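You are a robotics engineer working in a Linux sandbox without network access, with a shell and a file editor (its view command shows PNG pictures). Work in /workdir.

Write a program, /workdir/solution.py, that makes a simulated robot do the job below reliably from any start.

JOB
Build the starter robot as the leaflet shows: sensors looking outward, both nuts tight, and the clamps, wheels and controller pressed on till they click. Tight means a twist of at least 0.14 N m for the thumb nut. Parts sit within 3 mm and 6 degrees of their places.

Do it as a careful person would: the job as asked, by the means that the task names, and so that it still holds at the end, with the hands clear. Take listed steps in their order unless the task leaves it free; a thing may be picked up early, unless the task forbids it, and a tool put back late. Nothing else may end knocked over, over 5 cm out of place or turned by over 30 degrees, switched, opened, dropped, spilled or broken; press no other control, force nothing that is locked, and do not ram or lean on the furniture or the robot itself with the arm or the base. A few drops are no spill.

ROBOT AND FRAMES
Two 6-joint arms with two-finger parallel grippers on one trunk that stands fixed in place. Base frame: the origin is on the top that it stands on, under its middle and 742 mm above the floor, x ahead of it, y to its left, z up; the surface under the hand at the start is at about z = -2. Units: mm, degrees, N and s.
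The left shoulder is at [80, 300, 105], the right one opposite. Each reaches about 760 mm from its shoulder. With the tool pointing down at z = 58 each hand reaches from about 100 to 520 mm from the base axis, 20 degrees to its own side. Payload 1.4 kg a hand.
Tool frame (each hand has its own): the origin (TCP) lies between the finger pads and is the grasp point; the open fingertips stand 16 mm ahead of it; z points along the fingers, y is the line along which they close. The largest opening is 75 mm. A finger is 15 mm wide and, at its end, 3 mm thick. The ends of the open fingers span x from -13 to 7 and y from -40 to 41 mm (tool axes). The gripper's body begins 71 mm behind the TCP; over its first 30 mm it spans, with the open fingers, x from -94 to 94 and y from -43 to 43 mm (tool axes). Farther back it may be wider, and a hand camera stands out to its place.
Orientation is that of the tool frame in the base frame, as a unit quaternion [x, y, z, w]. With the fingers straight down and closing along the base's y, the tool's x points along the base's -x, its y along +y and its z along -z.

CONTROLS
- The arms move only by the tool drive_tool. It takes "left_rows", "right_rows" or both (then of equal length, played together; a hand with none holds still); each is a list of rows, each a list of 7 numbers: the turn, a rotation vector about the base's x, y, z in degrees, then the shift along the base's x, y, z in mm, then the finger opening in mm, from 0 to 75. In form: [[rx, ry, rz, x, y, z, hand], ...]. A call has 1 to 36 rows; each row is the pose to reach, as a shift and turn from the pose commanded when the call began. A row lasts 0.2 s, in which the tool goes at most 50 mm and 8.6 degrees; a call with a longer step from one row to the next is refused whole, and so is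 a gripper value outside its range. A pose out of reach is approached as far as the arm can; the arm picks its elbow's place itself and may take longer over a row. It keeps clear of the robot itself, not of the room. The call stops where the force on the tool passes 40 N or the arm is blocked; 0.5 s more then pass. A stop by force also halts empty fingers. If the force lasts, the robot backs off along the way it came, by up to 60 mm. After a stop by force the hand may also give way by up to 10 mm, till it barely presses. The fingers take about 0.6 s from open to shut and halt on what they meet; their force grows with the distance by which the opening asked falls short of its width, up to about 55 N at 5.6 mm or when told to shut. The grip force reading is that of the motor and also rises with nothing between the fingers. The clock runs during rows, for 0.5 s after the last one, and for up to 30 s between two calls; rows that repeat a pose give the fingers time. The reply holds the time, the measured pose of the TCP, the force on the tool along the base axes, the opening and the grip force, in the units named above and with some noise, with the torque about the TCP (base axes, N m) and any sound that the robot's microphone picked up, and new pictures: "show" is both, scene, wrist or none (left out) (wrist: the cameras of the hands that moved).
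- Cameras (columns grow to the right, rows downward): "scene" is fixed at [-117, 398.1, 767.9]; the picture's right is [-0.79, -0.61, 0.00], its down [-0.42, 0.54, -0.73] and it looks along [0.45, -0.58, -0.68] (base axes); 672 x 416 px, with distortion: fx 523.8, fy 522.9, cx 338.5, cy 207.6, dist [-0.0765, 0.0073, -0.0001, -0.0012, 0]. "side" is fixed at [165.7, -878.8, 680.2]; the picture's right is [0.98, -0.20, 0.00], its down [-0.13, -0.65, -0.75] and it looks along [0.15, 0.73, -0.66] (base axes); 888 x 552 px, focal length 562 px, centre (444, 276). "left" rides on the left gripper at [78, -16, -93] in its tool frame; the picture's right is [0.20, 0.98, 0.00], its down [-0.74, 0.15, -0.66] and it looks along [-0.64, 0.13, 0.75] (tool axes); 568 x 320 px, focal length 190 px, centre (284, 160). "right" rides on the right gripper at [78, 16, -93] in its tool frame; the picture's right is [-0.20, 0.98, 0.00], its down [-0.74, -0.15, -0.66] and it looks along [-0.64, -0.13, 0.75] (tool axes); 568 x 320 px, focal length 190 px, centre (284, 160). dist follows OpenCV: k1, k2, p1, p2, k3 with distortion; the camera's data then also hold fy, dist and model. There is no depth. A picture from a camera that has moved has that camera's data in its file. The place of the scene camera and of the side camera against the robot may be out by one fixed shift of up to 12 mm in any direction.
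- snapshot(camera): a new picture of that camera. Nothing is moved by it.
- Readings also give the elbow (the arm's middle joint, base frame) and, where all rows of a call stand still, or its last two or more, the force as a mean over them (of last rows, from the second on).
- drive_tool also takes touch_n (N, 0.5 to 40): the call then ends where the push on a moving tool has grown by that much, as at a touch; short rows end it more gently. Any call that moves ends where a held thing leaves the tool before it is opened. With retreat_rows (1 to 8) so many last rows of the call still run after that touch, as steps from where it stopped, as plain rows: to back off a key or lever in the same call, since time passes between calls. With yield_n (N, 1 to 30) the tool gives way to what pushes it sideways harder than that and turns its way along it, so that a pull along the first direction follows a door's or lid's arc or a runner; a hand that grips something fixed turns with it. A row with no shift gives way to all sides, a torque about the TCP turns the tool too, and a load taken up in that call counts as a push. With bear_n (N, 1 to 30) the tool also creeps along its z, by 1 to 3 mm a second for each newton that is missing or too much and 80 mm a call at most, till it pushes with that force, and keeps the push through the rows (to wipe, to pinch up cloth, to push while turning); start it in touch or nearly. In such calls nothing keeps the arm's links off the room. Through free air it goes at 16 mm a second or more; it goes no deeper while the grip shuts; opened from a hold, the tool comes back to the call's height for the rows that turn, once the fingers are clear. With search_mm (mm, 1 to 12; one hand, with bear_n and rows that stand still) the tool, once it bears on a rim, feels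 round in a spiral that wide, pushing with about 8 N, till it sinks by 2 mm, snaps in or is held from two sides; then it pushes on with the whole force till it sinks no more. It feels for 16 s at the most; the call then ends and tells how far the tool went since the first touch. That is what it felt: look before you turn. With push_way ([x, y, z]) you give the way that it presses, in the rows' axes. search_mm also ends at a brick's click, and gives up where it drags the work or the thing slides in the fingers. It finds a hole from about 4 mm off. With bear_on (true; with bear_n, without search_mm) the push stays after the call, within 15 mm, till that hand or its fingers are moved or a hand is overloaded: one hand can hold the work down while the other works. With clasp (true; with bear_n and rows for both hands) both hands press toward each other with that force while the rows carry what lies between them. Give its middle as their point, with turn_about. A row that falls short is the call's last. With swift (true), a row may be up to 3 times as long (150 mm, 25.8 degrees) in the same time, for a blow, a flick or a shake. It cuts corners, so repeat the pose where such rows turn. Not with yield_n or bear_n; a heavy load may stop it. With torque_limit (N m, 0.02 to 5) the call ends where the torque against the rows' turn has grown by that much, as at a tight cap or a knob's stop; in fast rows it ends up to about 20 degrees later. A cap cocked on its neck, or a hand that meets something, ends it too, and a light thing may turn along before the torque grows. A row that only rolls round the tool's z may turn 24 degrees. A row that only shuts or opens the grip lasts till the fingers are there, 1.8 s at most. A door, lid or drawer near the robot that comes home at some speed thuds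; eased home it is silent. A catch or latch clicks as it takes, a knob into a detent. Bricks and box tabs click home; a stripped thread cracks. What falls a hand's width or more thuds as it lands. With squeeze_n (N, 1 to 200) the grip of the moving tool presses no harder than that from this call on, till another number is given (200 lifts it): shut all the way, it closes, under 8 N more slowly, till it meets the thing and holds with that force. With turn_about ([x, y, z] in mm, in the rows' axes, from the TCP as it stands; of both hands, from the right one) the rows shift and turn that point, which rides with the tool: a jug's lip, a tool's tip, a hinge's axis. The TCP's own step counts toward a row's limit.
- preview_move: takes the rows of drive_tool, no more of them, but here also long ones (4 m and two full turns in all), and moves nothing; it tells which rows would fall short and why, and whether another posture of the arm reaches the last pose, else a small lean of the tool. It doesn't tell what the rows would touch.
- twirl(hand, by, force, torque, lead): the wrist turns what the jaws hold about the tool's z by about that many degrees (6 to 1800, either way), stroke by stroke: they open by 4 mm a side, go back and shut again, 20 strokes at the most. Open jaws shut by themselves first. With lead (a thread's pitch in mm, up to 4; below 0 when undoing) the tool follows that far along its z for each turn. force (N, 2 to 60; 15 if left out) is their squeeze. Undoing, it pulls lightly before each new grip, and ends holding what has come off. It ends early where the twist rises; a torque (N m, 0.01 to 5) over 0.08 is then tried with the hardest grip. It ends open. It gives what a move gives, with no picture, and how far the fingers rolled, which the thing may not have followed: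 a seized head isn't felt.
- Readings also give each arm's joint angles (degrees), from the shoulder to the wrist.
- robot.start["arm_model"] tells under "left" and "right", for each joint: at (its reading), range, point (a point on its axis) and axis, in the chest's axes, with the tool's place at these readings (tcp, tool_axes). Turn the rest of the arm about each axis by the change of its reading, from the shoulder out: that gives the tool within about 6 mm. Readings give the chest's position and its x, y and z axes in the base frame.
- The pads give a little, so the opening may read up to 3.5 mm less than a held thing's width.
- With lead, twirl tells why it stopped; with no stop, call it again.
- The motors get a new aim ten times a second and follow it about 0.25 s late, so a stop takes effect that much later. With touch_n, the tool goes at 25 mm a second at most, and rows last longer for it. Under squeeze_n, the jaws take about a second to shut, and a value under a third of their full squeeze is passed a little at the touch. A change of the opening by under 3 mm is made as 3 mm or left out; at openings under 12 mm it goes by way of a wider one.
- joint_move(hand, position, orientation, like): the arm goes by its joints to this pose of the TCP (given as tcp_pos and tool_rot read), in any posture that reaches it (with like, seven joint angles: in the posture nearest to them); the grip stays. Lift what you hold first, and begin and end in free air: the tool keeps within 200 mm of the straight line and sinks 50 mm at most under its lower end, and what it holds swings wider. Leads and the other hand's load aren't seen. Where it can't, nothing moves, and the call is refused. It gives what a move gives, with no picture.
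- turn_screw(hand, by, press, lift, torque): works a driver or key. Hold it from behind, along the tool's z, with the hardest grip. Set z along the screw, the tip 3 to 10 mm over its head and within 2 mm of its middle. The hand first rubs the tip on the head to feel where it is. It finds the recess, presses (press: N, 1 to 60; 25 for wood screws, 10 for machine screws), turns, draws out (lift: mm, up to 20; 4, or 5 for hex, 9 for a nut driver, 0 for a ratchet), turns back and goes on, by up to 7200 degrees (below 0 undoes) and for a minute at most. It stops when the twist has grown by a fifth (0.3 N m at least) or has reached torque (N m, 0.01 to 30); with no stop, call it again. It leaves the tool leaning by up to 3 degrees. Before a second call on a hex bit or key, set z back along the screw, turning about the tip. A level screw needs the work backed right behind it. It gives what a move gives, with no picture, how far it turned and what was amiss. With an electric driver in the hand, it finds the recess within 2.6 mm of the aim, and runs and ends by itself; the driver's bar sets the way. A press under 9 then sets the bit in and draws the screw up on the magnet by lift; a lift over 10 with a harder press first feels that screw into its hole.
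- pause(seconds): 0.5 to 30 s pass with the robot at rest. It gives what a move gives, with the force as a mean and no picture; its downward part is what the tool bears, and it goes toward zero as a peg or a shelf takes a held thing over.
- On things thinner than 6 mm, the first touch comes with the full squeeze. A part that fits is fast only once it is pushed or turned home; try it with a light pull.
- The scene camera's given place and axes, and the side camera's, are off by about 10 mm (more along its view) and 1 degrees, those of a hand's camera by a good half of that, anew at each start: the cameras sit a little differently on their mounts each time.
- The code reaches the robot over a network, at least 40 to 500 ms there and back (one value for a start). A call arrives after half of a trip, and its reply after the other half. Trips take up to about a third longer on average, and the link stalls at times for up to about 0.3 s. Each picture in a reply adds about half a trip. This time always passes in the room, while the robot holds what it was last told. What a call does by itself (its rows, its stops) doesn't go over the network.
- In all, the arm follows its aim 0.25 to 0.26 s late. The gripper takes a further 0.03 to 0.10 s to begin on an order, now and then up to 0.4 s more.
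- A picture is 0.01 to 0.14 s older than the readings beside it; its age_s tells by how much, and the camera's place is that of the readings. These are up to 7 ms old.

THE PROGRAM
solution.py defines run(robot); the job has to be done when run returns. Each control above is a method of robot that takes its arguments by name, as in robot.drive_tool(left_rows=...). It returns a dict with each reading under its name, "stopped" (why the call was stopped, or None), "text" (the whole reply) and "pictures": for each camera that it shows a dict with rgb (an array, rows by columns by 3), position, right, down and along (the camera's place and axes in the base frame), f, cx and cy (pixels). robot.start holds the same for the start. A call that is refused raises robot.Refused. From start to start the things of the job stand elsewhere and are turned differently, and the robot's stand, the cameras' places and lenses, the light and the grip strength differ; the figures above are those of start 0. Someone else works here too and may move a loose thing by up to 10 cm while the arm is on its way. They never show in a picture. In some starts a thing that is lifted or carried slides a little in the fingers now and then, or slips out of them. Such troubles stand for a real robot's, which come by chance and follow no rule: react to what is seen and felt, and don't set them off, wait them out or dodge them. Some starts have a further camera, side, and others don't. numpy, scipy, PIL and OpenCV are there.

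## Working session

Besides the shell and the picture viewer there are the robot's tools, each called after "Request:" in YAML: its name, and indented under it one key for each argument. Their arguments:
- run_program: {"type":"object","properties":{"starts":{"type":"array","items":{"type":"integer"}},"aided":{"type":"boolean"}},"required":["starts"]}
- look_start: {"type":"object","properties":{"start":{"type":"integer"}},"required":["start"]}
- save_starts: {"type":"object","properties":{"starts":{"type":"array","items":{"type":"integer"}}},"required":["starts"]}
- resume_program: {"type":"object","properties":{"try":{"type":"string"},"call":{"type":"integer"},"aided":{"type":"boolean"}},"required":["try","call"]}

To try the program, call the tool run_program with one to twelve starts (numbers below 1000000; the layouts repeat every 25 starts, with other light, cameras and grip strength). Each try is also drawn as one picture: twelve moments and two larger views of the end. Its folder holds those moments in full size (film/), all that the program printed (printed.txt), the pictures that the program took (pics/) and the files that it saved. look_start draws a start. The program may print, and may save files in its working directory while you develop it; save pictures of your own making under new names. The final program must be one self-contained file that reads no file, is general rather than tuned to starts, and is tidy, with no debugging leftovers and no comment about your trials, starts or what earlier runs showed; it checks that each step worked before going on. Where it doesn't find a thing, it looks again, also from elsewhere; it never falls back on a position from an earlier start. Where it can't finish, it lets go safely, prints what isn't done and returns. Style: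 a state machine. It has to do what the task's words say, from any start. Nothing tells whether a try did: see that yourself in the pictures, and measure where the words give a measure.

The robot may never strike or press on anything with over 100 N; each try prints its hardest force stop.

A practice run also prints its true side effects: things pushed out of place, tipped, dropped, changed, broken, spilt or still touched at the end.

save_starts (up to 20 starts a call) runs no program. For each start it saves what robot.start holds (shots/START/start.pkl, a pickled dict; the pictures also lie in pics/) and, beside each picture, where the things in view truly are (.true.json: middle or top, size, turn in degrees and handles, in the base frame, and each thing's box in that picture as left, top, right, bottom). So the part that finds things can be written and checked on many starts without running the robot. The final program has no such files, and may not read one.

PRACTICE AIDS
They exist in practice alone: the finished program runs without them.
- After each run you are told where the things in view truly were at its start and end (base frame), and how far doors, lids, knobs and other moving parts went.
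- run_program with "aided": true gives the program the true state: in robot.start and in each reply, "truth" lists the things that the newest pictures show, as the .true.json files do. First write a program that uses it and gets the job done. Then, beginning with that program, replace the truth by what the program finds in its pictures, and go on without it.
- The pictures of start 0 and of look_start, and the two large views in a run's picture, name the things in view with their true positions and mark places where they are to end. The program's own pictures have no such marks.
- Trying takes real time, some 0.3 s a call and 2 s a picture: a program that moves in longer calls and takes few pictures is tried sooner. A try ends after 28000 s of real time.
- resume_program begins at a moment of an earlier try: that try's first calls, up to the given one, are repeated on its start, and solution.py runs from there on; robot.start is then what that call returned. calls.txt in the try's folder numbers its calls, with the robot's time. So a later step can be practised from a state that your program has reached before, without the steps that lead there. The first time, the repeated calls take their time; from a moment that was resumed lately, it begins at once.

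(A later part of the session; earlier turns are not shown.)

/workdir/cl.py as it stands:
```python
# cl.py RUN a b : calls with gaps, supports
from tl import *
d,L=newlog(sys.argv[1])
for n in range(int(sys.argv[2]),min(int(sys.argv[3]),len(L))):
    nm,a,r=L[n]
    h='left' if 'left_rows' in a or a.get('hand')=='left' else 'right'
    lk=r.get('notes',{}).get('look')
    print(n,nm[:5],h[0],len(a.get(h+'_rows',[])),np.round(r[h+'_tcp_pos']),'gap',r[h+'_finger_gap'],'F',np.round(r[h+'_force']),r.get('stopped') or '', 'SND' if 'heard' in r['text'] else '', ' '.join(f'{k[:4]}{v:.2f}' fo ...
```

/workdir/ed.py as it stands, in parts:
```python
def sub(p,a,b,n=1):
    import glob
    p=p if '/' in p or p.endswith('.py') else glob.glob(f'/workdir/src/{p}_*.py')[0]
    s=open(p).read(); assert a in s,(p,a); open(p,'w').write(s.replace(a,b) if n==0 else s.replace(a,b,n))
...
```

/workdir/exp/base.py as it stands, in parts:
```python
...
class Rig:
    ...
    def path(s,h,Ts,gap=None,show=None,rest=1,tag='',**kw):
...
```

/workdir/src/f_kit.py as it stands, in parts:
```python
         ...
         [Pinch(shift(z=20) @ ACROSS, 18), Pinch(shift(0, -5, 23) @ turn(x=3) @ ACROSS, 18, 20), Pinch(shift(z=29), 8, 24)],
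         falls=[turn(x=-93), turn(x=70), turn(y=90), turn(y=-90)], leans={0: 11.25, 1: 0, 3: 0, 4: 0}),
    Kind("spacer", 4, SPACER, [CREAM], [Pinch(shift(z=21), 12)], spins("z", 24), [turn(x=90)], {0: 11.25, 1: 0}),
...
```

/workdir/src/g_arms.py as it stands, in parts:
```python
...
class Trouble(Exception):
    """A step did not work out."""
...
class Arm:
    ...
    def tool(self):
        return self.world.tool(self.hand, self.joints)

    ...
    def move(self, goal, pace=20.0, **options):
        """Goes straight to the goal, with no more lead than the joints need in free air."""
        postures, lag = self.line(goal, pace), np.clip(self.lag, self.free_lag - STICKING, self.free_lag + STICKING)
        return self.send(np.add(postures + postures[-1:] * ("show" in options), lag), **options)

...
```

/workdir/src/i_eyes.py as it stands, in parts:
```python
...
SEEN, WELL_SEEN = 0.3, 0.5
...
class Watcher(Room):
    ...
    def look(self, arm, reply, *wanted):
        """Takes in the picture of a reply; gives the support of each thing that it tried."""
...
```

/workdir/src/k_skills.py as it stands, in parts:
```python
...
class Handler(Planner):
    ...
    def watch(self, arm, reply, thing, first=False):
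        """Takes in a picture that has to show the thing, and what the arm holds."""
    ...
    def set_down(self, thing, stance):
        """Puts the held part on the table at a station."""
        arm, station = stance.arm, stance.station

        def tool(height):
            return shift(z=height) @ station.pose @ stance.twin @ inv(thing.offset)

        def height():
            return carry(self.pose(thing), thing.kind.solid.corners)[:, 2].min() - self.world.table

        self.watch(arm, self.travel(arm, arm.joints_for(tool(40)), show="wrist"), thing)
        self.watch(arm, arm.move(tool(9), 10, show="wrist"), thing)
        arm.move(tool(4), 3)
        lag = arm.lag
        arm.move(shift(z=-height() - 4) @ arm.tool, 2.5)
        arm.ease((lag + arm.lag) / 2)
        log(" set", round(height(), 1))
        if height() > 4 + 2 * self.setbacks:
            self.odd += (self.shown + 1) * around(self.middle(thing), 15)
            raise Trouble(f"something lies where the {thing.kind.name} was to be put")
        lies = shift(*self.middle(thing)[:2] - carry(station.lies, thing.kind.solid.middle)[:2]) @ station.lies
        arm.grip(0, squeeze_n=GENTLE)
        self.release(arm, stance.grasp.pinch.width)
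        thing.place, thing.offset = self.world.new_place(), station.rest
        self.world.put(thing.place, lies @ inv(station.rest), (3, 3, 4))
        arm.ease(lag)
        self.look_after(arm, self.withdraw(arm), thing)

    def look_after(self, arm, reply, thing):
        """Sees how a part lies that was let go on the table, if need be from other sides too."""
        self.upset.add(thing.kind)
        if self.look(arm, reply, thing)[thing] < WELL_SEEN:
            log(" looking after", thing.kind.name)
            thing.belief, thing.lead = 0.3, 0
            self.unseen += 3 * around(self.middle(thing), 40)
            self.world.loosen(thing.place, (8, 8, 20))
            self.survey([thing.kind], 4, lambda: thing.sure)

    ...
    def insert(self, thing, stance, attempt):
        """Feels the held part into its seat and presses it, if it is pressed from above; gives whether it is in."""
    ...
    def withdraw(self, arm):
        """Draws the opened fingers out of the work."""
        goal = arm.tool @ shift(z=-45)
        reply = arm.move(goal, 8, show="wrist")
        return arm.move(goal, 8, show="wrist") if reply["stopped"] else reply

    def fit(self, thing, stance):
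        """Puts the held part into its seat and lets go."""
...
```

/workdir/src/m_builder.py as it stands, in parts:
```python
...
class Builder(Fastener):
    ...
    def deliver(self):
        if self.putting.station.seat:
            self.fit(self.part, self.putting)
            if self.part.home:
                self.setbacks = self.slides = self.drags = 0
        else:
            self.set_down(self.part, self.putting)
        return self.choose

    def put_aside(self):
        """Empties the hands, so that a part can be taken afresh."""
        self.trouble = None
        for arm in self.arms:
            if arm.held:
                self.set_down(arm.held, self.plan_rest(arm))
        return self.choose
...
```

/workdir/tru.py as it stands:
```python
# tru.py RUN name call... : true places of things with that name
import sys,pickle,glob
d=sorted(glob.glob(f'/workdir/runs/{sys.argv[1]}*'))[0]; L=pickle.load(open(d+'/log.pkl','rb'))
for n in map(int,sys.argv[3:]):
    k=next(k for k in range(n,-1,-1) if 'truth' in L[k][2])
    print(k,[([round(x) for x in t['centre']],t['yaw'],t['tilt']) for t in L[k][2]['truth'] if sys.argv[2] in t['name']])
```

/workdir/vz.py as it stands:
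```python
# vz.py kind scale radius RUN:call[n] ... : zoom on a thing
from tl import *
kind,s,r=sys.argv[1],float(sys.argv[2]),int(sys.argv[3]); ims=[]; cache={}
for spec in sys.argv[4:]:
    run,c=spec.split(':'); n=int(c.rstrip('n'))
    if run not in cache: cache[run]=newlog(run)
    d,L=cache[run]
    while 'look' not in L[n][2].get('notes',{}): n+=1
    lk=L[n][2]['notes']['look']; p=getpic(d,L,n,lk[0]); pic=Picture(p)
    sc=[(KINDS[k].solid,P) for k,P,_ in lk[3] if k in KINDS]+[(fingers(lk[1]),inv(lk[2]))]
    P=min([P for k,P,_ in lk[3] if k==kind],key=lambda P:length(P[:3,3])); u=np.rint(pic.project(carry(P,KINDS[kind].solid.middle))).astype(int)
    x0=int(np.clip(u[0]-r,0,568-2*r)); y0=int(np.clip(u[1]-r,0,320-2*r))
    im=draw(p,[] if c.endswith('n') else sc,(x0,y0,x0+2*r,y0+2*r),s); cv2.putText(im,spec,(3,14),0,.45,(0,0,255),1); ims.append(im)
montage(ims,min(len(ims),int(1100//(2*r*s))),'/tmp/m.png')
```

```bash
cd /workdir && python3 cl.py 044_start9 175 186 | cut -c1-160; python3 tru.py 044_start9 "drive wheel" 176 178 180 181 182 183 184 185 186| cut -c1-300; python3 cl.py 044_start3 56 72 | cut -c1-160; python3 vz.py controller 2 70 044_start3:49 044_start3:59 044_start3:61 044_start3:68 && cp /tmp/m.png /tmp/m1.png
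```

```text
175 drive l 19 [706. 124.  65.] gap 54.5 F [-2.  0. -0.]   whee0.61
176 drive l 3 [721. 113.  58.] gap 54.5 F [-2. -0. -2.]   whee0.66
177 drive l 4 [726. 114.  49.] gap 54.5 F [-1. -0.  1.]   
178 drive l 4 [735. 111.  45.] gap 54.5 F [-2. -0.  1.]   whee0.67
179 drive l 4 [744. 114.  45.] gap 54.3 F [ 6. -2.  2.]   
180 drive l 3 [744. 114.  40.] gap 54.5 F [-3.  0.  0.]   
181 drive l 1 [744. 113.  41.] gap 54.3 F [ 3. -1.  1.]   
182 drive l 2 [743. 115.  42.] gap 54.3 F [ 8. -2. -1.]   
183 drive l 1 [741. 114.  38.] gap 45.4 F [-8.  2. -0.]   whee0.69
184 drive l 1 [741. 116.  35.] gap 0.0 F [-5. -0. -0.]   
185 drive l 1 [742. 114.  44.] gap 53.7 F [-2.  0.  0.]   
176 [([750, 111, 24], -160.0, 90)]
178 [([750, 111, 24], -160.0, 90)]
180 [([758, 108, 24], -55.0, 90)]
181 [([759, 108, 24], -55.0, 90)]
182 [([758, 109, 24], -55.0, 90)]
183 [([758, 110, 24], -58.0, 90)]
184 [([775, 119, 12], 35.0, 161)]
185 [([775, 119, 12], 35.0, 161)]
186 [([775, 119, 12], 35.0, 161)]
56 drive l 1 [282. 568.  16.] gap 43.0 F [0. 1. 0.]   whee0.60 cont0.35
57 drive l 1 [282. 568.  16.] gap 38.0 F [-0. -0. -0.]   
58 drive l 3 [281. 567.  28.] gap 38.0 F [ 0. -0. -1.]   
59 drive l 3 [266. 568.  58.] gap 38.0 F [ 1. -1. -1.]   whee0.67 cont0.36
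60 drive l 20 [439. 291.  62.] gap 38.0 F [-1.  0.  0.]   whee0.60 chas0.50 deck0.58 cont0.50
61 drive l 5 [440. 292.  29.] gap 38.0 F [-0.  0. -0.]   whee0.54 chas0.48 deck0.62 cont0.48
62 drive l 3 [439. 292.  20.] gap 38.0 F [-0. -0.  0.]   
63 drive l 3 [439. 293.  18.] gap 38.0 F [-1. -1.  4.]   
64 drive l 1 [439. 293.  18.] gap 38.0 F [-0.  0.  1.]   
65 drive l 1 [439. 294.  18.] gap 38.4 F [-1. -0.  1.]   
66 drive l 1 [439. 294.  17.] gap 48.3 F [-0. -1.  1.]   
67 drive l 1 [439. 294.  16.] gap 48.3 F [-1.  0.  0.]   
68 drive l 7 [438. 279.  55.] gap 48.3 F [ 0.  0. -0.]   whee0.67 chas0.50 deck0.56 cont0.49
69 drive l 9 [474. 298. 103.] gap 12.7 F [-3.  0. -2.]   
70 drive l 10 [536. 427. 106.] gap 12.7 F [-1.  0. -0.]   
71 drive l 10 [396. 303. 104.] gap 12.7 F [ 3. -0.  1.]   
```

View /tmp/m1.png

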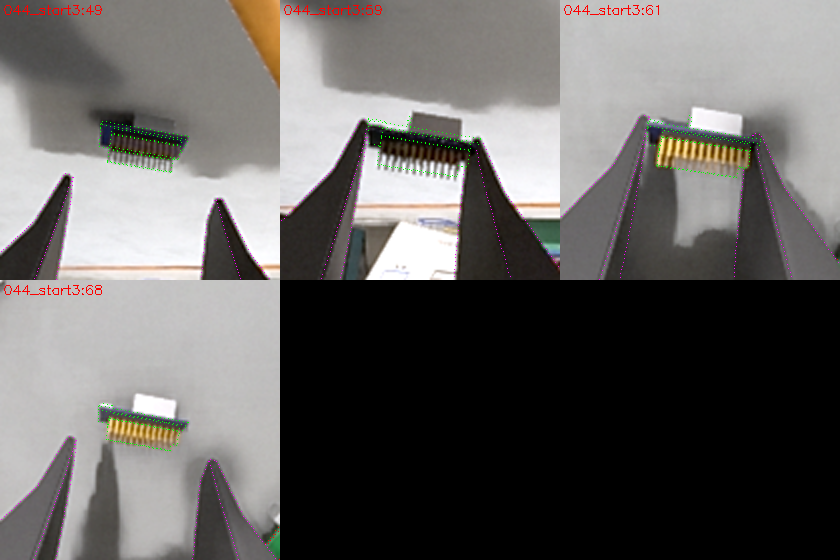

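```bash
cd /workdir && cat src/ib_survey.py; python3 cl.py 044_start3 69 84 | cut -c1-160
```

```text
# ------------------------------------------------------------------ looking over the table

CELLS = np.mgrid[-90:900:25, -750:751:25, 10:11].reshape(3, -1).T.astype(float)
NARROW = 14.0
CLEAR_FIND, LEAFLET_FOUND = 0.38, 150


def stated_camera(data):
    pose = shift(*data["position"])
    pose[:3, :3] = Rotation.from_matrix(np.c_[data["right"], data["down"], data["along"]]).as_matrix()
    return pose


def around(point, width):
    """A bell of height 1 over the cells of the table."""
    return np.exp(-0.5 * (length(CELLS[:, :2] - point[:2]) / width) ** 2)


class Surveyor(Watcher):
    def __init__(self, robot):
        super().__init__(robot)
        self.leaflet, self.unseen, self.upset, self.fitted = None, np.ones(len(CELLS)), set(), []
        self.odd, self.shown = np.zeros((2, len(CELLS)))
        self.views = [(arm, arm.joints, self.picture(arm, robot.start)) for arm in self.arms]

    def middle(self, thing):
        return carry(self.pose(thing), thing.kind.solid.middle)

    def all_of(self, kind):
        return [thing for thing in self.things if thing.kind is kind]

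    def loose(self, thing):
        return bool(thing.kind.colours) and not thing.seat and not self.holder(thing)

    def forget(self, thing):
        """Drops what is known of a thing and of what is fitted on it, and draws the next looks to where it was."""
        self.unseen += 3 * around(self.middle(thing), 70)
        gone = [thing] + self.fitted * (thing.kind is KINDS["chassis"])
        self.things = [other for other in self.things if other not in gone]

    def unexplained(self):
        """For each cell of the table, how much of it doesn't look bare though no known thing is near."""
        outlines = np.vstack([carry(self.pose(thing), thing.kind.skeleton) for thing in self.things if not self.holder(thing)])
        return self.odd / (self.shown + 0.3) * (KDTree(outlines[:, :2]).query(CELLS[:, :2])[0] > 25)

    def hand_views(self):
        return [(picture, self.world.tool(arm.hand, joints) @ arm.mount) for arm, joints, picture in self.views]

    def locate_leaflet(self):
        """Finds the leaflet in the first pictures, or else with the arms tucked in and turned to and fro."""
        fixed = [data for camera, data in self.robot.start["pictures"].items() if camera not in HANDS]
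        for swing in (None, 0, 35, -35, 70):
            for arm in self.arms * (swing is not None):
                goal = folded(self.views[HANDS.index(arm.hand)][1][0] + max(swing, 0) * INWARD[arm.hand], roll=swing)
                reply = self.follow(arm, postures_between(arm.hand, arm.joints, goal, 30), NARROW, show="both")
                self.views.append((arm, arm.joints, self.picture(arm, reply)))
                fixed[0] = reply["pictures"]["scene"]
            pose, score = find_leaflet([(Picture(data), stated_camera(data)) for data in fixed] + self.hand_views())
            if score > LEAFLET_FOUND:
                self.leaflet, self.leeway = self.add(KINDS["leaflet"], SAME, pose, 0), 45
                return
        raise Trouble("the leaflet was not found")

    def leave_leaflet(self, arm):
        """Takes a hand that starts near the leaflet straight away from its side or its face, and draws the arm in."""
        def spare(joints):
            return self.clearance(arm, self.world.tool(arm.hand, joints), arm.gap, self.obstacles())

        if spare(arm.joints) < 10:
            leaflet = self.pose(self.leaflet)
            along, back, _ = carry(inv(leaflet), arm.tool[:3, 3])
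            away = leaflet[:3, :3] @ ((55 * np.sign(along), -8, 0) if back > 20 else (0, -50, 0))
            arm.move(shift(*away) @ arm.tool, 12, opening=NARROW)
            goal = max((folded(arm.joints[0], fold) for fold in (DRAWN_IN, TUCKED)), key=spare)
            self.follow(arm, postures_between(arm.hand, arm.joints, goal, 25))

    def leaflet_shown(self, picture, camera):
        """How much of the leaflet's print a hand's camera has before it, above the fingers."""
        view = inv(camera) @ self.pose(self.leaflet) @ turn(x=60)
        points = carry(view, np.mgrid[-200:201:40, 20:300:40, 0:1].reshape(3, -1).T)
        shown = (points[:, 2] > 20) & picture.holds(picture.project(points)) & (points[:, 1] < np.abs(points[:, 0]))
        return shown @ np.clip(-unit(points) @ view[:3, 2], 0, 0.5)

    def refine_leaflet(self, leeway):
        """Fits the leaflet to the best views of it; from then on the arms give it this leeway."""
        views = sorted(self.hand_views(), key=lambda view: -self.leaflet_shown(*view))
        pose, score = find_leaflet(views[:7], self.pose(self.leaflet))
        if score > LEAFLET_FOUND:
            self.world.put(self.leaflet.place, pose, 0)
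            self.leeway = min(self.leeway, leeway)
        log("leaflet", pose[:2, 3], round(yaw_of(pose)), round(score))

    def kit_area(self, points):
        """How likely a part is to lie at these points: the kit is spread in front of the leaflet and beside it."""
        along, back, _ = np.moveaxis(carry(inv(self.pose(self.leaflet)), points), -1, 0)
        return (np.clip((590 - np.abs(along)) / 170, 0, 1) * np.clip((560 + back) / 160, 0, 1) *
                (back < np.where(np.abs(along) < 200, 20, 170)))

    def sharpness(self, arm, tool):
        """For each cell of the table, how well the hand's camera shows it from this pose, from 0 to 1."""
        picture, view, hand = self.views[HANDS.index(arm.hand)][2], inv(tool @ arm.mount), inv(arm.mount)
        points = carry(view, CELLS)
        seen = (points[:, 2] > 20) & picture.holds(picture.project(points), 22) & (length(points) < FARTHEST + 40)
        scene = [(fingers(NARROW + 10), hand), (fingers(0), hand), (housing(arm.hand, NARROW), hand), (FOOTED, view),
                 (LEAFLET, view @ self.pose(self.leaflet))]
        seen[seen] = render(scene, points[seen] / points[seen, 2:], np.zeros(3))[0] < 0
        return seen * np.clip((FARTHEST + 40 - length(points)) / 150, 0, 1)

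    def viewpoints(self):
        """The poses from which the table can be looked at, each with its arm and what it shows of the table and of the leaflet."""
        found, obstacles = [], self.obstacles()
        stances = [(reach, 105, 0, roll) for reach in (170, 250, 330, 410) for roll in (-100, -50, 0, 50, 100)]
        stances += [(reach, height, tilt, roll) for reach, height, tilt in ((490, 105, -15), (580, 105, -35)) for roll in (-80, -35, 0, 35, 80)]
        for arm, swing, (reach, height, tilt, roll) in itertools.product(self.arms, range(-75, 106, 15), stances):
            tool = (shift(*BASE[arm.hand][:2], height) @ turn(z=swing * INWARD[arm.hand]) @ shift(reach) @
                    turn(y=tilt) @ DOWN @ turn(z=roll))
            if (self.kit_area(tool[:3, 3]) > 0 and joint_room(arm.joints_for(tool)) > 2 and
                    self.clearance(arm, tool, NARROW, obstacles) > 12):
                found.append((arm, tool, np.r_[self.sharpness(arm, tool), self.leaflet_shown(self.views[0][2], tool @ arm.mount)]))
        return found

    def spot(self, arm, picture):
        """The clear finds of a picture, no two at one place, and the kinds looked for; doubtful ones draw the next looks."""
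        chassis = KINDS["chassis"]
        built = [thing for thing in self.things if thing.seat or self.holder(thing) or thing is self.leaflet]
        built += self.all_of(chassis) * any(thing.seat for thing in built)
        robot = [(FOOTED, inv(arm.camera)), (HAND.solid, inv(arm.camera) @ self.other(arm).tool)]
        view = Overhead(picture, arm.camera, self.world.table, self.scene(arm, built) + robot, self.kit_area)
        kinds = [kind for kind in KINDS.values() if kind.colours and sum(thing.kind is kind for thing in built) < kind.count]
        if self.fitted and chassis in kinds:
            pieces = CHASSIS.pieces + [piece for thing in self.fitted for piece in placed(thing.offset, thing.kind.solid.pieces)]
            colours = [BLUE, *{thing.kind.colours[0] for thing in self.fitted} - {BLACK, CREAM}]
            finds = [replace(find, kind=chassis, support=find.support * (1 + len(self.fitted) / 60))
                     for find in view.finds(replace(chassis, solid=Solid(pieces), colours=colours), [SAME])]
            kinds = [chassis]
        else:
            finds = [find for kind in kinds for find in view.finds(kind, kind.rests if kind in self.upset else [SAME])]
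        clear = []
        for find in sorted(finds, key=lambda find: -find.score - find.support - min(find.kind.solid.radius, 30) / 100):
            if any(length(unit(find.middle) * length(other.middle) - other.middle) <
                   0.75 * max(find.kind.solid.radius, min(other.kind.solid.radius, 45)) for other in clear):
                continue
            if find.support > CLEAR_FIND and find.shown > 0.7 and find.hue > 0:
                clear.append(find)
            elif find.support > 0.3 and find.hue > 0.3 and len(self.all_of(find.kind)) < find.kind.count:
                self.unseen *= 1 + 3 * around(carry(arm.camera, find.middle), 20)
        return clear, view, kinds

    def surprise(self, arm, find, thing):
        """The slopes, weight and size of the turn and shift from where a thing is expected to a find."""
        middle, found = self.middle(thing), arm.camera @ find.pose
        slopes = self.world.slopes(arm.hand, arm.joints, thing.place, shift(*middle))[2:]
        sight_line, period = np.r_[0, unit(carry(arm.camera, find.middle) - arm.camera[:3, 3])], thing.kind.period(find.rest)
        yaw = (yaw_of(found @ inv(self.pose(thing))) + period / 2) % period - period / 2
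        alike = find.rest is thing.offset and abs(yaw) < 30
        weight = np.diag([alike * (period > 45) / 7 ** 2, *[1 / 2.5 ** 2] * 3]) - np.outer(sight_line, sight_line) / 2.51 ** 2
        return slopes, weight, np.r_[yaw, carry(arm.camera, find.middle) - middle], alike

    def oddness(self, arm, find, thing):
        slopes, weight, miss, _ = self.surprise(arm, find, thing)
        return miss @ np.linalg.solve(np.eye(4) + weight @ slopes @ self.world.cov @ slopes.T, weight @ miss)

    def credit(self, arm, find, thing):
        """Learns from a find that shows this thing."""
        slopes, weight, miss, alike = self.surprise(arm, find, thing)
        self.world.learn(slopes, weight, weight @ miss)
        worth = np.clip((find.support - 0.3) / 0.15, 0, 1.5) * min(250 / length(find.middle), 1) ** 2
        thing.belief, thing.lead = min(thing.belief + worth, 2.3), min(thing.lead + (1 if alike else -1) * find.lead * worth, 0.3)
        if thing.lead < 0:
            thing.offset, thing.lead = find.rest, -thing.lead
            self.world.put(thing.place, arm.camera @ find.pose @ inv(find.rest), (3, 3, 7))

    def scan(self, arm, reply):
        """Takes in the parts that the picture of a reply shows, and doubts those that it should show and doesn't."""
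        picture = self.picture(arm, reply)
        self.views.append((arm, arm.joints, picture))
        self.unseen *= 1 - 0.8 * self.sharpness(arm, arm.tool)
        finds, view, kinds = self.spot(arm, picture)
        self.odd, self.shown = view.clutter(CELLS) + (self.odd, self.shown)
        missed = [thing for thing in self.things if self.loose(thing) and thing.kind in kinds]
        while finds:
            pairs = [(self.oddness(arm, find, thing), find, thing) for find in finds for thing in missed if thing.kind is find.kind]
            oddness, find, thing = min(pairs + [(20, finds[0], None)], key=lambda pair: pair[0])
            finds.remove(find)
            missed = [other for other in missed if other is not thing]
            self.credit(arm, find, thing or self.add(find.kind, find.rest, arm.camera @ find.pose, (200, 200, 40)))
        for thing in missed:
            thing.belief -= 0.7 * view.shows(carry(inv(arm.camera), self.middle(thing)))
        self.weed(missed)

    def weed(self, missed):
        """Forgets things that are disbelieved, one too many of their kind, or a piece of a larger one."""
        for kind in KINDS.values():
            ranked = sorted(self.all_of(kind), key=lambda thing: -thing.belief - 9 * (not self.loose(thing)) + 0.1 * (thing in missed))
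            larger = [other for other in self.things if other.kind.solid.radius > kind.solid.radius + 5 and other.belief > 1]
            for index, thing in enumerate(ranked):
                within = any(other.kind.solid.distance(carry(inv(self.pose(other)), [self.middle(thing)]), 9) < 3 and
                             (other not in missed or thing in missed) for other in larger)
                if self.loose(thing) and (thing.belief < 0 or within or (index >= kind.count and ranked[kind.count - 1].sure)):
                    self.things.remove(thing)

    def lacking(self, kinds):
        return [kind for kind in kinds if sum(thing.sure for thing in self.all_of(kind)) < kind.count]

    def at_hand(self, kind):
        """Whether a loose part of this kind is known for sure."""
        return any(thing.sure and self.loose(thing) for thing in self.all_of(kind))

    def survey(self, kinds, looks, enough=lambda: False):
        """Looks from one place after another till all parts of these kinds are known for sure, or enough is."""
        used = []
        for count in range(looks):
            if not self.lacking(kinds) or enough():
                break
            if self.leeway and count in (3, 6, 10):
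                self.refine_leaflet(60 / count)
            if count in (0, 3, 6, 10):
                viewpoints = self.viewpoints()
            interest = self.unseen * self.kit_area(CELLS) * np.maximum(40 * self.unexplained() - 5, 1)
            interest *= any(len(self.all_of(kind)) < kind.count for kind in kinds)
            interest += sum(4 * around(self.middle(thing), 15) for thing in self.things if thing.kind in kinds and not thing.sure)
            interest = np.r_[interest, 3 * (self.leeway > 30)]
            arm, tool, _ = max(viewpoints, key=lambda view: view[2] @ interest * all(length(apart(view[1], old)) > 30 for old in used))
            used.append(tool)
            with contextlib.suppress(Trouble):
                self.scan(arm, self.travel(arm, arm.joints_for(tool), None if arm.held else NARROW, show="wrist"))


69 drive l 9 [474. 298. 103.] gap 12.7 F [-3.  0. -2.]   
70 drive l 10 [536. 427. 106.] gap 12.7 F [-1.  0. -0.]   
71 drive l 10 [396. 303. 104.] gap 12.7 F [ 3. -0.  1.]   
72 drive l 31 [398. 300.  99.] gap 12.7 F [ 1. -1. -0.]   
73 drive l 19 [646. 306. 108.] gap 12.7 F [-0. -0. -0.]   
74 drive r 15 [  61. -123.  107.] gap 13.8 F [0. 0. 0.]   
75 drive r 18 [ 185. -420.  103.] gap 13.8 F [0. 1. 0.]   
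76 drive l 8 [626. 451. 100.] gap 12.7 F [ 2.  0. -1.]   
77 drive r 18 [  59. -124.  103.] gap 13.8 F [ 0. -0. -1.]   
78 drive l 19 [624. 146. 106.] gap 12.7 F [-0.  1.  0.]   
79 drive l 18 [192. 301. 107.] gap 12.7 F [ 1. -1.  0.]   
80 drive r 19 [349.  -6. 102.] gap 13.8 F [-0. -0. -0.]   
81 drive r 28 [  61. -127.  103.] gap 13.8 F [-0. -0.  0.]   
82 drive r 10 [  11. -137.  103.] gap 13.8 F [1. 1. 1.]   
83 drive r 36 [ 239. -344.  134.] gap 13.8 F [ 1. -0.  1.]   
```

```bash
cd /workdir && python3 cl.py 044_start4 178 188 | cut -c1-160; python3 cl.py 044_start4 88 98 | cut -c1-160; python3 tru.py 044_start4 "wall sensor" 88 90 91 92 93 94 95 96 97| cut -c1-200;  python3 cl.py 044_start37 120 126 | cut -c1-160; python3 tru.py 044_start37 "thumb nut" 121 122 123 124 125 126| cut -c1-200; cat src/i_eyes.py
```

```text
178 drive l 1 [333. 498.  28.] gap 21.7 F [0. 0. 0.]   
179 drive l 1 [332. 497.  27.] gap 21.7 F [ 0. -0.  0.]   
180 drive l 7 [299. 497.  55.] gap 21.7 F [ 0. -0. -0.]   moto0.65 whee0.62 sens0.61 spac0.41
181 drive l 12 [350. 458. 105.] gap 14.6 F [-1.  1. -1.]   
182 drive l 10 [305. 359. 102.] gap 14.6 F [ 1. -0. -1.]   
183 drive r 14 [ 187. -102.  108.] gap 14.0 F [-0. -1. -0.]   
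184 drive r 14 [ 177. -366.  108.] gap 14.0 F [-0.  0.  1.]   
185 drive l 21 [251. -64. 108.] gap 14.6 F [-0.  1. -0.]   
186 drive l 35 [306. 361. 104.] gap 14.6 F [ 1. -0. -0.]   
187 drive l 14 [572. 583. 112.] gap 14.6 F [5. 3. 2.]   
88 drive l 1 [344. 457.  14.] gap 21.7 F [-0.  0.  0.]   
89 drive l 1 [345. 459.  14.] gap 21.7 F [-2. -1.  0.]   
90 drive l 1 [346. 460.  14.] gap 11.8 F [ 0. -0.  1.]   moto0.67 whee0.52 cont0.39 sens0.63
91 drive l 1 [345. 459.  14.] gap 7.8 F [0. 0. 1.]   
92 drive l 3 [343. 460.  26.] gap 7.8 F [ 0. -1. -0.]   
93 drive l 3 [330. 471.  53.] gap 7.7 F [ 0. -0. -0.]   moto0.59 whee0.53 cont0.44 sens0.00
94 joint l 0 [330. 471.  53.] gap 7.7 F [1. 2. 0.]   
95 drive l 5 [317. 484.  81.] gap 7.7 F [-0. -1. -2.]   
96 drive l 21 [287. 419.  75.] gap 7.7 F [ 0. -0.  1.]   moto0.60 whee0.57 cont0.73 sens0.76
97 drive l 5 [285. 419.  44.] gap 0.7 F [-1.  0. -0.] stopped in row 4 (left hand): the held thing left the tool; the commanded pose is now the measured one  
88 [([68, 112, 10], 172.0, 0), ([364, 440, 5], 124.0, 90), ([437, 52, 10], 5.0, 0)]
90 [([68, 112, 10], 172.0, 0), ([364, 440, 5], 123.0, 90), ([437, 52, 10], 5.0, 0)]
91 [([68, 112, 10], 172.0, 0), ([365, 439, 5], 42.0, 90), ([437, 52, 10], 5.0, 0)]
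92 [([68, 112, 10], 172.0, 0), ([363, 439, 17], -134.0, 90), ([437, 52, 10], 5.0, 0)]
93 [([68, 112, 10], 172.0, 0), ([351, 451, 44], -95.0, 90), ([437, 52, 10], 5.0, 0)]
94 [([68, 112, 10], 172.0, 0), ([351, 451, 44], -92.0, 90), ([437, 52, 10], 5.0, 0)]
95 [([68, 112, 10], 172.0, 0), ([338, 463, 72], -93.0, 91), ([437, 52, 10], 5.0, 0)]
96 [([68, 112, 10], 172.0, 0), ([293, 420, 51], 89.0, 11), ([437, 52, 10], 5.0, 0)]
97 [([68, 112, 10], 172.0, 0), ([292, 417, 10], 89.0, 0), ([437, 52, 10], 5.0, 0)]
120 drive r 1 [ 283. -398.   11.] gap 35.7 F [ 0. -0. -1.]   
121 drive r 1 [ 283. -397.   11.] gap 26.8 F [ 0. -1. -1.]   moto0.53 moto0.63 nut0.55
122 drive r 1 [ 282. -398.   11.] gap 20.7 F [1. 0. 0.]   
123 drive r 3 [ 281. -397.   25.] gap 20.7 F [ 1.  0. -2.]   
124 drive r 3 [ 272. -408.   56.] gap 20.7 F [-0. -0. -1.]   moto0.61 moto0.61 nut0.49
125 drive r 26 [ 278. -405.   53.] gap 0.0 F [ 0.  0. -1.] stopped in row 6 (right hand): the held thing left the tool; the commanded pose is now the measured o
121 [([290, -397, 7], -45.0, 90)]
122 [([289, -396, 6], -44.0, 90)]
123 [([288, -395, 19], -44.0, 90)]
124 [([279, -406, 50], -44.0, 90)]
125 [([346, -296, 7], 71.0, 90)]
126 [([381, -193, 7], -109.0, 90)]
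# ------------------------------------------------------------------ keeping track of things with the hand cameras

SEEN, WELL_SEEN = 0.3, 0.5
NUDGES = np.array([(0, 0, 0), (2, 2, 2), (7, 7, 5)])
MOUNT_SLIPS = [(0, 0, 0), *itertools.product((-4, 4), (-5, 5), (-9, 9))]
SLIPS = np.array([(0.7, 1.5, 0.8, 0.5, 0.6, 0.5, 1), (0.7, 1.5, 0.8, 2, 0.6, 2, 5), (2, 10, 2, 3, 0.6, 3, 5)])


class Watcher(Room):
    def fit_mount(self, arm, guess):
        """How well the fingers are seen in the arm's first pictures, and how the camera then sits on the hand."""
        usual, pose, firmness = inv(MOUNTS[arm.hand]), inv(guess), 1 / np.array([0.4, 0.4, 0.4, 5, 5, 10]) ** 2
        for reach, blur in ((20, 8), (14, 5), (10, 3), (6, 2), (4, 1), (3, 0.6)):
            matches = [Match(picture, [(fingers(gap), pose), (housing(arm.hand, gap), pose)], 0, up, reach)
                       for picture, gap, up in arm.samples[len(arm.samples) > 2:]]
            for _ in range(4):
                back = restep(inv(pose))
                weight, pull = (np.mean(terms, 0) for terms in zip(*[match.pull(pose, blur) for match in matches]))
                pose = pose @ to_pose(np.linalg.solve(weight + (back.T * firmness) @ back,
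                                                      pull + back.T @ (firmness * to_step(usual @ inv(pose)))))
        return np.mean([match.support(pose)[0] for match in matches]), inv(pose)

    def picture(self, arm, reply):
        """The picture of a hand's camera in a reply; the first few also tell how that camera is mounted."""
        picture = Picture(reply["pictures"][arm.hand])
        if len(arm.samples) < 6:
            arm.samples.append((picture, arm.gap, arm.camera[2, :3]))
            guesses = [arm.mount] + [MOUNTS[arm.hand] @ shift(*slip) for slip in MOUNT_SLIPS] * (len(arm.samples) < 4)
            arm.mount = max((self.fit_mount(arm, guess) for guess in guesses), key=lambda fit: fit[0])[1]
        return picture

    def in_view(self, arm, picture, farthest):
        """The things that the picture should show, the largest first."""
        sizes = {}
        for thing in self.things:
            middle = carry(inv(arm.camera) @ self.pose(thing), thing.kind.solid.middle)
            size = thing.kind.solid.radius / max(middle[2], 1) * picture.f
            if middle[2] > 30 and length(middle) < farthest + thing.kind.solid.radius and picture.holds(picture.project(middle), -size / 2):
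                sizes[thing] = size
        return sorted(sizes, key=sizes.get, reverse=True)

    def scene(self, arm, things):
        view, hand, other = inv(arm.camera), inv(arm.mount), self.other(arm)
        return ([(thing.kind.solid, view @ self.pose(thing)) for thing in things] +
                [(fingers(arm.gap), hand), (housing(arm.hand, arm.gap), hand)] + [(fingers(other.gap), view @ other.tool)] * other.busy)

    def sighting(self, arm, picture, things, thing, doubts, enough=WELL_SEEN):
        """Fits a thing under ever wider doubts till it is well seen; gives the best fit and the index of its doubt."""
        scene, which, best = self.scene(arm, things), things.index(thing), (Sighting(SAME), 0)
        for index, doubt in enumerate(doubts):
            seen = sight(picture, scene, which, arm.camera[2, :3], doubt + shape_doubt(*scene[which]), gloss=0.6)
            if seen.count > 15 and seen.support > 1.15 * best[0].support:
                best = seen, index
            if best[0].support > enough:
                break
        return best

    def track(self, arm, picture, things, thing, nudges):
        """Fits a thing on the table where it is expected, or else as if nudged, and learns from it; gives its support."""
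        slopes = self.world.slopes(arm.hand, arm.joints, thing.place, self.pose(thing))
        doubt, own = slopes @ self.world.cov @ slopes.T, slopes[:, thing.place]
        seen, index = self.sighting(arm, picture, things, thing, [2 * doubt + own * nudge ** 2 @ own.T for nudge in nudges])
        if seen.support > SEEN:
            self.world.loosen(thing.place, nudges[index])
            self.world.learn(slopes, seen.weight, seen.pull)
        return seen.support

    def track_held(self, arm, picture, things):
        """Fits the thing in the fingers, which may have slid, most of all up or down; gives its support."""
        thing, up = arm.held, np.r_[0, 0, 0, arm.tool[2, :3] * (1, 0, 1)]
        thing.offset = arm.first_hold
        ways = restep(shift(z=-PAD) @ thing.offset) @ np.c_[np.eye(6), up]
        doubts = [ways * spread ** 2 @ ways.T for spread in SLIPS]
        seen, index = self.sighting(arm, picture, things, thing, doubts, SEEN)
        if seen.support > SEEN:
            thing.offset = thing.offset @ to_pose(seen.step(thing.kind.solid, doubts[index]))
        return seen.support

    def track_fitted(self, arm, picture, things, thing):
        """Fits a part in its seat, out of which it may stand; gives its support."""
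        way = np.r_[0, 0, 0, thing.seat.way @ thing.offset[:3, :3]]
        doubt = np.diag([1, 1, 1, 0.1, 0.1, 0.1]) + 3 ** 2 * np.outer(way, way)
        seen, _ = self.sighting(arm, picture, things, thing, [doubt])
        if seen.support > SEEN:
            thing.offset = thing.offset @ to_pose(way * (way @ seen.step(thing.kind.solid, doubt)))
        return seen.support

    def faces_about(self, arm, picture, thing):
        """Whether a close picture shows that a part on the table faces the other way: a wheel by its spokes, others by their edges."""
        things, solid = self.in_view(arm, picture, 300), thing.kind.solid
        scene, index, up = self.scene(arm, things), things.index(thing), arm.camera[2, :3]
        pose = scene[index][1]
        if solid is WHEEL:
            side = unit(inv(pose)[:3, 3] - solid.middle)[0]
            hub = picture.project(carry(pose, HUB * (np.sign(side), 1, 1)))
            red = tones(np.maximum(picture.sample(hub[None])[0], 0))[render(scene, picture.rays(hub), up)[0] == index, 1]
            return abs(side) > 0.3 and len(red) > 30 and (np.ptp(np.percentile(red, (30, 92))) > 0.15) != (side > 0)
        doubt, supports = np.diag([0.5, 0.5, 25, 9, 9, 2]) + shape_doubt(solid, pose), []
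        for guess in (pose, pose @ thing.kind.about_turn):
            scene[index] = solid, guess
            supports.append(sight(picture, scene, index, up, doubt, gloss=0.6).support)
        return thing.kind.turned(thing.kind.about_turn) > 90 and supports[1] > max(1.25 * supports[0], SEEN)

    def turn_about(self, thing):
        """Takes it that a part on the table faces the other way."""
        pose, offset = self.pose(thing) @ thing.kind.about_turn, thing.offset @ thing.kind.about_turn
        thing.offset = min(thing.kind.rests, key=lambda rest: length((offset @ inv(rest))[2] * (20, 20, 20, 1) - (0, 0, 20, 0)))
        self.world.put(thing.place, pose @ inv(thing.offset), 2)

    def look(self, arm, reply, *wanted):
        """Takes in the picture of a reply; gives the support of each thing that it tried."""
        picture = self.picture(arm, reply)
        things = self.in_view(arm, picture, 300)
        loose = [thing for thing in things if thing.kind.pinches and not thing.seat and not self.holder(thing) and thing not in wanted]
        supports = {thing: self.track_fitted(arm, picture, things, thing) if thing.seat else
                    self.track(arm, picture, things, thing, NUDGES if thing in wanted else NUDGES[:1])
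                    for thing in [*wanted, *loose[:3]] if thing in things and not self.holder(thing)}
        for chassis, deck in itertools.product(wanted, things):
            if chassis.kind.solid is CHASSIS and deck.kind.solid is DECK and deck.home:
                nudges = NUDGES[:1] if supports.get(chassis, 0) > SEEN else NUDGES
                supports[chassis] = max(supports.get(chassis, 0), self.track(arm, picture, things, deck, nudges))
        if arm.held in things:
            supports[arm.held] = self.track_held(arm, picture, things)
        return collections.defaultdict(float, supports)
```

```bash
cd /workdir && cat > /tmp/e1.py <<'EOF'
import sys; sys.path.insert(0,'/workdir')
from ed import *
sub('f',"leans={0: 11.25, 1: 0, 3: 0, 4: 0})","leans={0: 0, 1: 0, 3: 0, 4: 0})")
sub('k','''        self.watch(arm, arm.move(tool(9), 10, show="wrist"), thing)
        arm.move(tool(4), 3)''','''        support = self.watch(arm, arm.move(tool(9), 10, show="wrist"), thing)[thing]
        arm.move(tool(4), 3)''')
sub('k',"self.look_after(arm, self.withdraw(arm), thing)","self.look_after(arm, self.withdraw(arm), thing, min(WELL_SEEN, 0.85 * support))")
sub('k','''def look_after(self, arm, reply, thing):
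        """Sees how a part lies that was let go on the table, if need be from other sides too."""''','''def look_after(self, arm, reply, thing, enough=WELL_SEEN):
        """Sees how a part lies that was let go on the table, if need be from other sides too."""''')
sub('k',"if self.look(arm, reply, thing)[thing] < WELL_SEEN:","if self.look(arm, reply, thing)[thing] < enough:")
sub('m','''            self.fit(self.part, self.putting)
            if self.part.home:
                self.setbacks = self.slides = self.drags = 0
        else:
            self.set_down(self.part, self.putting)
        return self.choose
''','''            self.fit(self.part, self.putting)
            return self.tick_off if self.part.home else self.choose
        self.set_down(self.part, self.putting)
        self.stops += 1
        if self.stops > 4:
            raise Trouble(f"the {self.part.kind.name} does not come to lie right")
        return self.choose

    def tick_off(self):
        """A part is home, so the next one gets the full patience."""
        self.setbacks = self.slides = self.drags = self.stops = 0
        return self.choose
''')
sub('m','''        self.setbacks = self.slides = self.drags = 0
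        return self.choose

    def take_out''','''        return self.tick_off

    def take_out''')
EOF
python3 /tmp/e1.py; grep -n "drags" src/*.py | head; cat exp/lim.py; cat src/l_fastening.py; python3 cl.py 044_start4 171 174 | cut -c1-160
```

```text
src/h_room.py:57:        self.setbacks, self.slides, self.drags, self.leeway, self.dice = 0, 0, 0, 0, np.random.default_rng(0)
src/j_plans.py:238:        stations = [Station(self, PAW, shift(*tops[length(tops - tops.mean(0)).argmin()]), obstacles, 80 * (self.drags != 4))]
src/m_builder.py:23:                elif isinstance(trouble, Unhandy) and self.drags < 5:
src/m_builder.py:92:        self.setbacks = self.slides = self.drags = self.stops = 0
src/m_builder.py:110:        self.drags += 1
_choose=Builder.choose
def choose(s): return _choose(s) if N()<LIMIT else save(s)
Builder.choose=choose
LIMIT=120
# ------------------------------------------------------------------ making parts fast

SNUG_TWIST, TIGHT_TWIST, THREAD = 0.11, 0.26, 6.05 * 360


class Fastener(Handler):
    def squeeze_on(self, wheel):
        """Presses a wheel home between its hub and the back of its motor."""
        motor = min((thing for thing in self.fitted if thing.kind is KINDS["motor"]), key=lambda thing: length(apart(thing.offset, wheel.offset)[3:]))
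        stance = self.stance_at(AXLE_ENDS, self.pose(motor))
        arm = stance.arm
        self.straddle(self.chassis, stance, motor.offset)
        for force in (20, 35, 55):
            if not self.clicked:
                self.touch_look(arm, arm.grip(0, squeeze_n=force, show="wrist"))
                log("  squeezed", force, arm.gap, truth(self, wheel))
        width = arm.gap + 1
        self.release(arm, width)
        self.inspect(arm, wheel)
        if width < 46 and not wheel.home:
            raise Lost(wheel)

    def press_on(self, thing):
        """Presses a part from above with the shut fingertips till it clicks, or once if it has no catch."""
        top = shift(*carry(thing.offset, thing.kind.solid.middle)[:2], carry(thing.offset, thing.kind.solid.corners)[:, 2].max())
        stance, force = self.stance_at(FINGERTIPS, self.pose(self.chassis) @ top), 24
        arm = stance.arm
        self.straddle(self.chassis, stance, top)
        lag = arm.lag
        for _ in range(3 if thing.seat.hold else 1):
            if not self.clicked:
                force = self.press(arm, thing.seat, lag, force)
                log("  pressed", round(force), to_step(inv(self.pose(self.chassis) @ top) @ arm.tool @ shift(z=16))[3:] + (0, 0, thing.proud), truth(self, thing))
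        self.inspect(arm, thing)

    def press_again(self, thing):
        """Takes hold of a part that stands proud of its seat and presses it in."""
        stance = self.stance_at(thing.kind, self.pose(thing), thing)
        arm = stance.arm
        self.straddle(self.chassis, stance, between(thing.seat.pose, thing.offset, 0.7))
        lag = arm.lag
        arm.grip(0, squeeze_n=45)
        self.press(arm, thing.seat, lag, 0.9 * HARDEST if thing.seat.snug else 12)
        self.release(arm, stance.grasp.pinch.width)
        self.inspect(arm, thing)

    def bracing(self, helper, nut):
        """The stance in which the helper holds the chassis down and leaves the most room over the nut, or None."""
        middle, worker = self.middle(nut), self.other(helper)
        forearm = np.linspace(middle[:2], BASE[worker.hand][:2], 8)
        stations = [Station(self, BRACE, self.pose(self.chassis) @ spot, self.obstacles()) for spot in BRACE_SPOTS]
        for station in stations:
            hull = (station.tools[..., :3, :3] @ HAND_POINTS[::3].T + station.tools[..., :3, 3:]).swapaxes(-1, -2) - middle
            near = np.hypot(length(hull[..., :2]), 3 * np.maximum(45 - hull[..., 2], 0)).min(-1)
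            wrist = length((station.tools @ (-44, 0, -240, 1))[..., None, :2] - forearm).min(-1)
            crowding = np.maximum(125 - near, 0) / 2 + np.maximum(210 - wrist, 0) / 3
            station.surcharge([crowding if arm is helper else np.inf for arm in self.arms])
        stances = first_carry(stations, stations)[1]
        return stances and stances[0]

    def nut_tool(self, nut, angle):
        return self.pose(self.chassis) @ nut.seat.pose @ turn(z=-angle) @ ON_THREAD.tool

    def stroke(self, brace, nut):
        """The longest run of angles through which the hand that does not brace can turn the nut."""
        arm, obstacles, gap = self.other(brace.arm), self.obstacles(nut), ON_THREAD.pinch.gap
        helper = brace.station.pose @ brace.twin @ brace.grasp.tool
        links = link_points(brace.arm.hand, brace.arm.joints_for(helper))[:-6, None]

        def clear_of_helper(tool):
            return (self.clearance(arm, tool, gap, [(HAND, helper)]) > 12 and
                    length(link_points(arm.hand, arm.joints_for(tool))[:-6] - links).min() > 120)

        def free(tool):
            return (joint_room(arm.joints_for(tool)) > 6 and self.clearance(arm, tool, gap, obstacles) > -1 and
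                    clear_of_helper(tool) and clear_of_helper(tool @ shift(z=-HOVER)))

        marks = "".join("x" if free(self.nut_tool(nut, angle)) else "-" for angle in range(0, 360, 8))
        return 8 * np.arange(*max(re.finditer("x*", 2 * marks), key=lambda run: len(run[0])).span())

    def twist(self, arm, nut, angles):
        """Turns a nut through one stroke, in ever smaller steps as it comes down and grows tight, and lets go."""
        lag, angle, twists = arm.lag, angles[0], [0]
        arm.grip(0, squeeze_n=200)
        if abs(arm.gap - ON_THREAD.pinch.width) > 4:
            arm.grip(ON_THREAD.pinch.gap)
            raise Lost(nut) if self.setbacks else Trouble("the fingers missed the nut")
        while angle < angles[-1] and not nut.home:
            step = min(3 if nut.twist > SNUG_TWIST else max(THREAD - 150 - nut.screwed, 16), angles[-1] - angle)
            postures = [arm.joints_for(self.nut_tool(nut, mark)) for mark in np.linspace(angle, angle + step, int(step / 8.1) + 2)]
            arm.send([joints + lag + arm.strain(joints, self.middle(nut), (0, 0, -2)) for joints in postures])
            angle, nut.screwed, nut.twist = angle + step, nut.screwed + step, max(arm.torque[2], nut.twist - 0.02)
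            twists.append(arm.torque[2])
            nut.home = np.mean(twists[-2:]) > TIGHT_TWIST
        log("  twist", len(twists) - 1, np.mean(twists[-2:]))
        arm.send([arm.joints + lag], ON_THREAD.pinch.gap)

    def turn_back(self, arm, nut, angles):
        """Lifts the open fingers off a nut, turns them back to the start of their stroke and sets them on again."""
        over = shift(z=-15)
        marks = [arm.joints_for(arm.tool @ over)] + [arm.joints_for(self.nut_tool(nut, angle) @ over) for angle in angles[::-1]]
        marks = [joints for joints in marks[:-1] if joints[5] <= marks[0][5]] + marks[-1:]
        postures = arm.line(arm.tool @ over, 5) + [joints for pair in zip(marks, marks[1:]) for joints in postures_between(arm.hand, *pair, 48)]
        if self.touch_look(arm, arm.send(np.add(postures + marks[-1:], arm.free_lag), show="wrist"))[self.chassis] < 0.8 * SEEN:
            raise Trouble("the chassis gave way")
        arm.settle(self.nut_tool(nut, angles[0]) @ over, 4)
        arm.settle(self.nut_tool(nut, angles[0]), 2)
        log("    ", truth(self, nut))

    def screw_down(self, nut):
        """Turns a nut down stroke by stroke till it is tight, while the other hand holds the chassis."""
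        braces = filter(None, (self.bracing(arm, nut) for arm in self.arms))
        brace, angles = max(((brace, self.stroke(brace, nut)) for brace in braces), key=lambda way: len(way[1]), default=(None, []))
        log("brace", brace and (brace.arm.hand, round(brace.cost)), 8 * len(angles))
        if len(angles) < (12 if awkwardness(self.pose(self.chassis)) > 3 and self.slides < 2 else 5):
            raise Awkward("the two hands have no room at the nut")
        helper, arm = brace.arm, self.other(brace.arm)
        self.straddle(self.chassis, brace, inv(self.pose(self.chassis)) @ brace.station.pose)
        lag, helper.busy = helper.lag, True
        helper.ease(lag + helper.strain(helper.joints, carry(helper.tool, (0, 0, 16)), (0, 0, -18)))
        self.world.loosen(self.chassis.place, 2)
        self.straddle(self.chassis, Stance(None, arm, ON_THREAD, turn(z=-angles[0]), ON_THREAD.pinch.gap), nut.seat.pose)
        braced, most = helper.tool, max(nut.screwed, THREAD) + 360
        self.twist(arm, nut, angles)
        while not nut.home and nut.screwed < most and length(apart(braced, helper.tool)[3:]) < 12:
            self.turn_back(arm, nut, angles)
            self.twist(arm, nut, angles)
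        self.touch_look(arm, self.withdraw(arm))
        helper.ease(lag)
        self.touch_look(helper, self.withdraw(helper))
        helper.busy = False


171 drive l 3 [364. 437.  57.] gap 10.7 F [-0. -0. -0.]   chas0.61 moto0.59 cont0.75 spac0.57
172 drive l 30 [333. 499.  74.] gap 10.7 F [-0. -0.  1.]   moto0.66 whee0.60 sens0.59 spac0.64
173 drive l 5 [333. 495.  37.] gap 10.7 F [ 0.  2. -0.]   moto0.67 whee0.52 sens0.57 spac0.64
```

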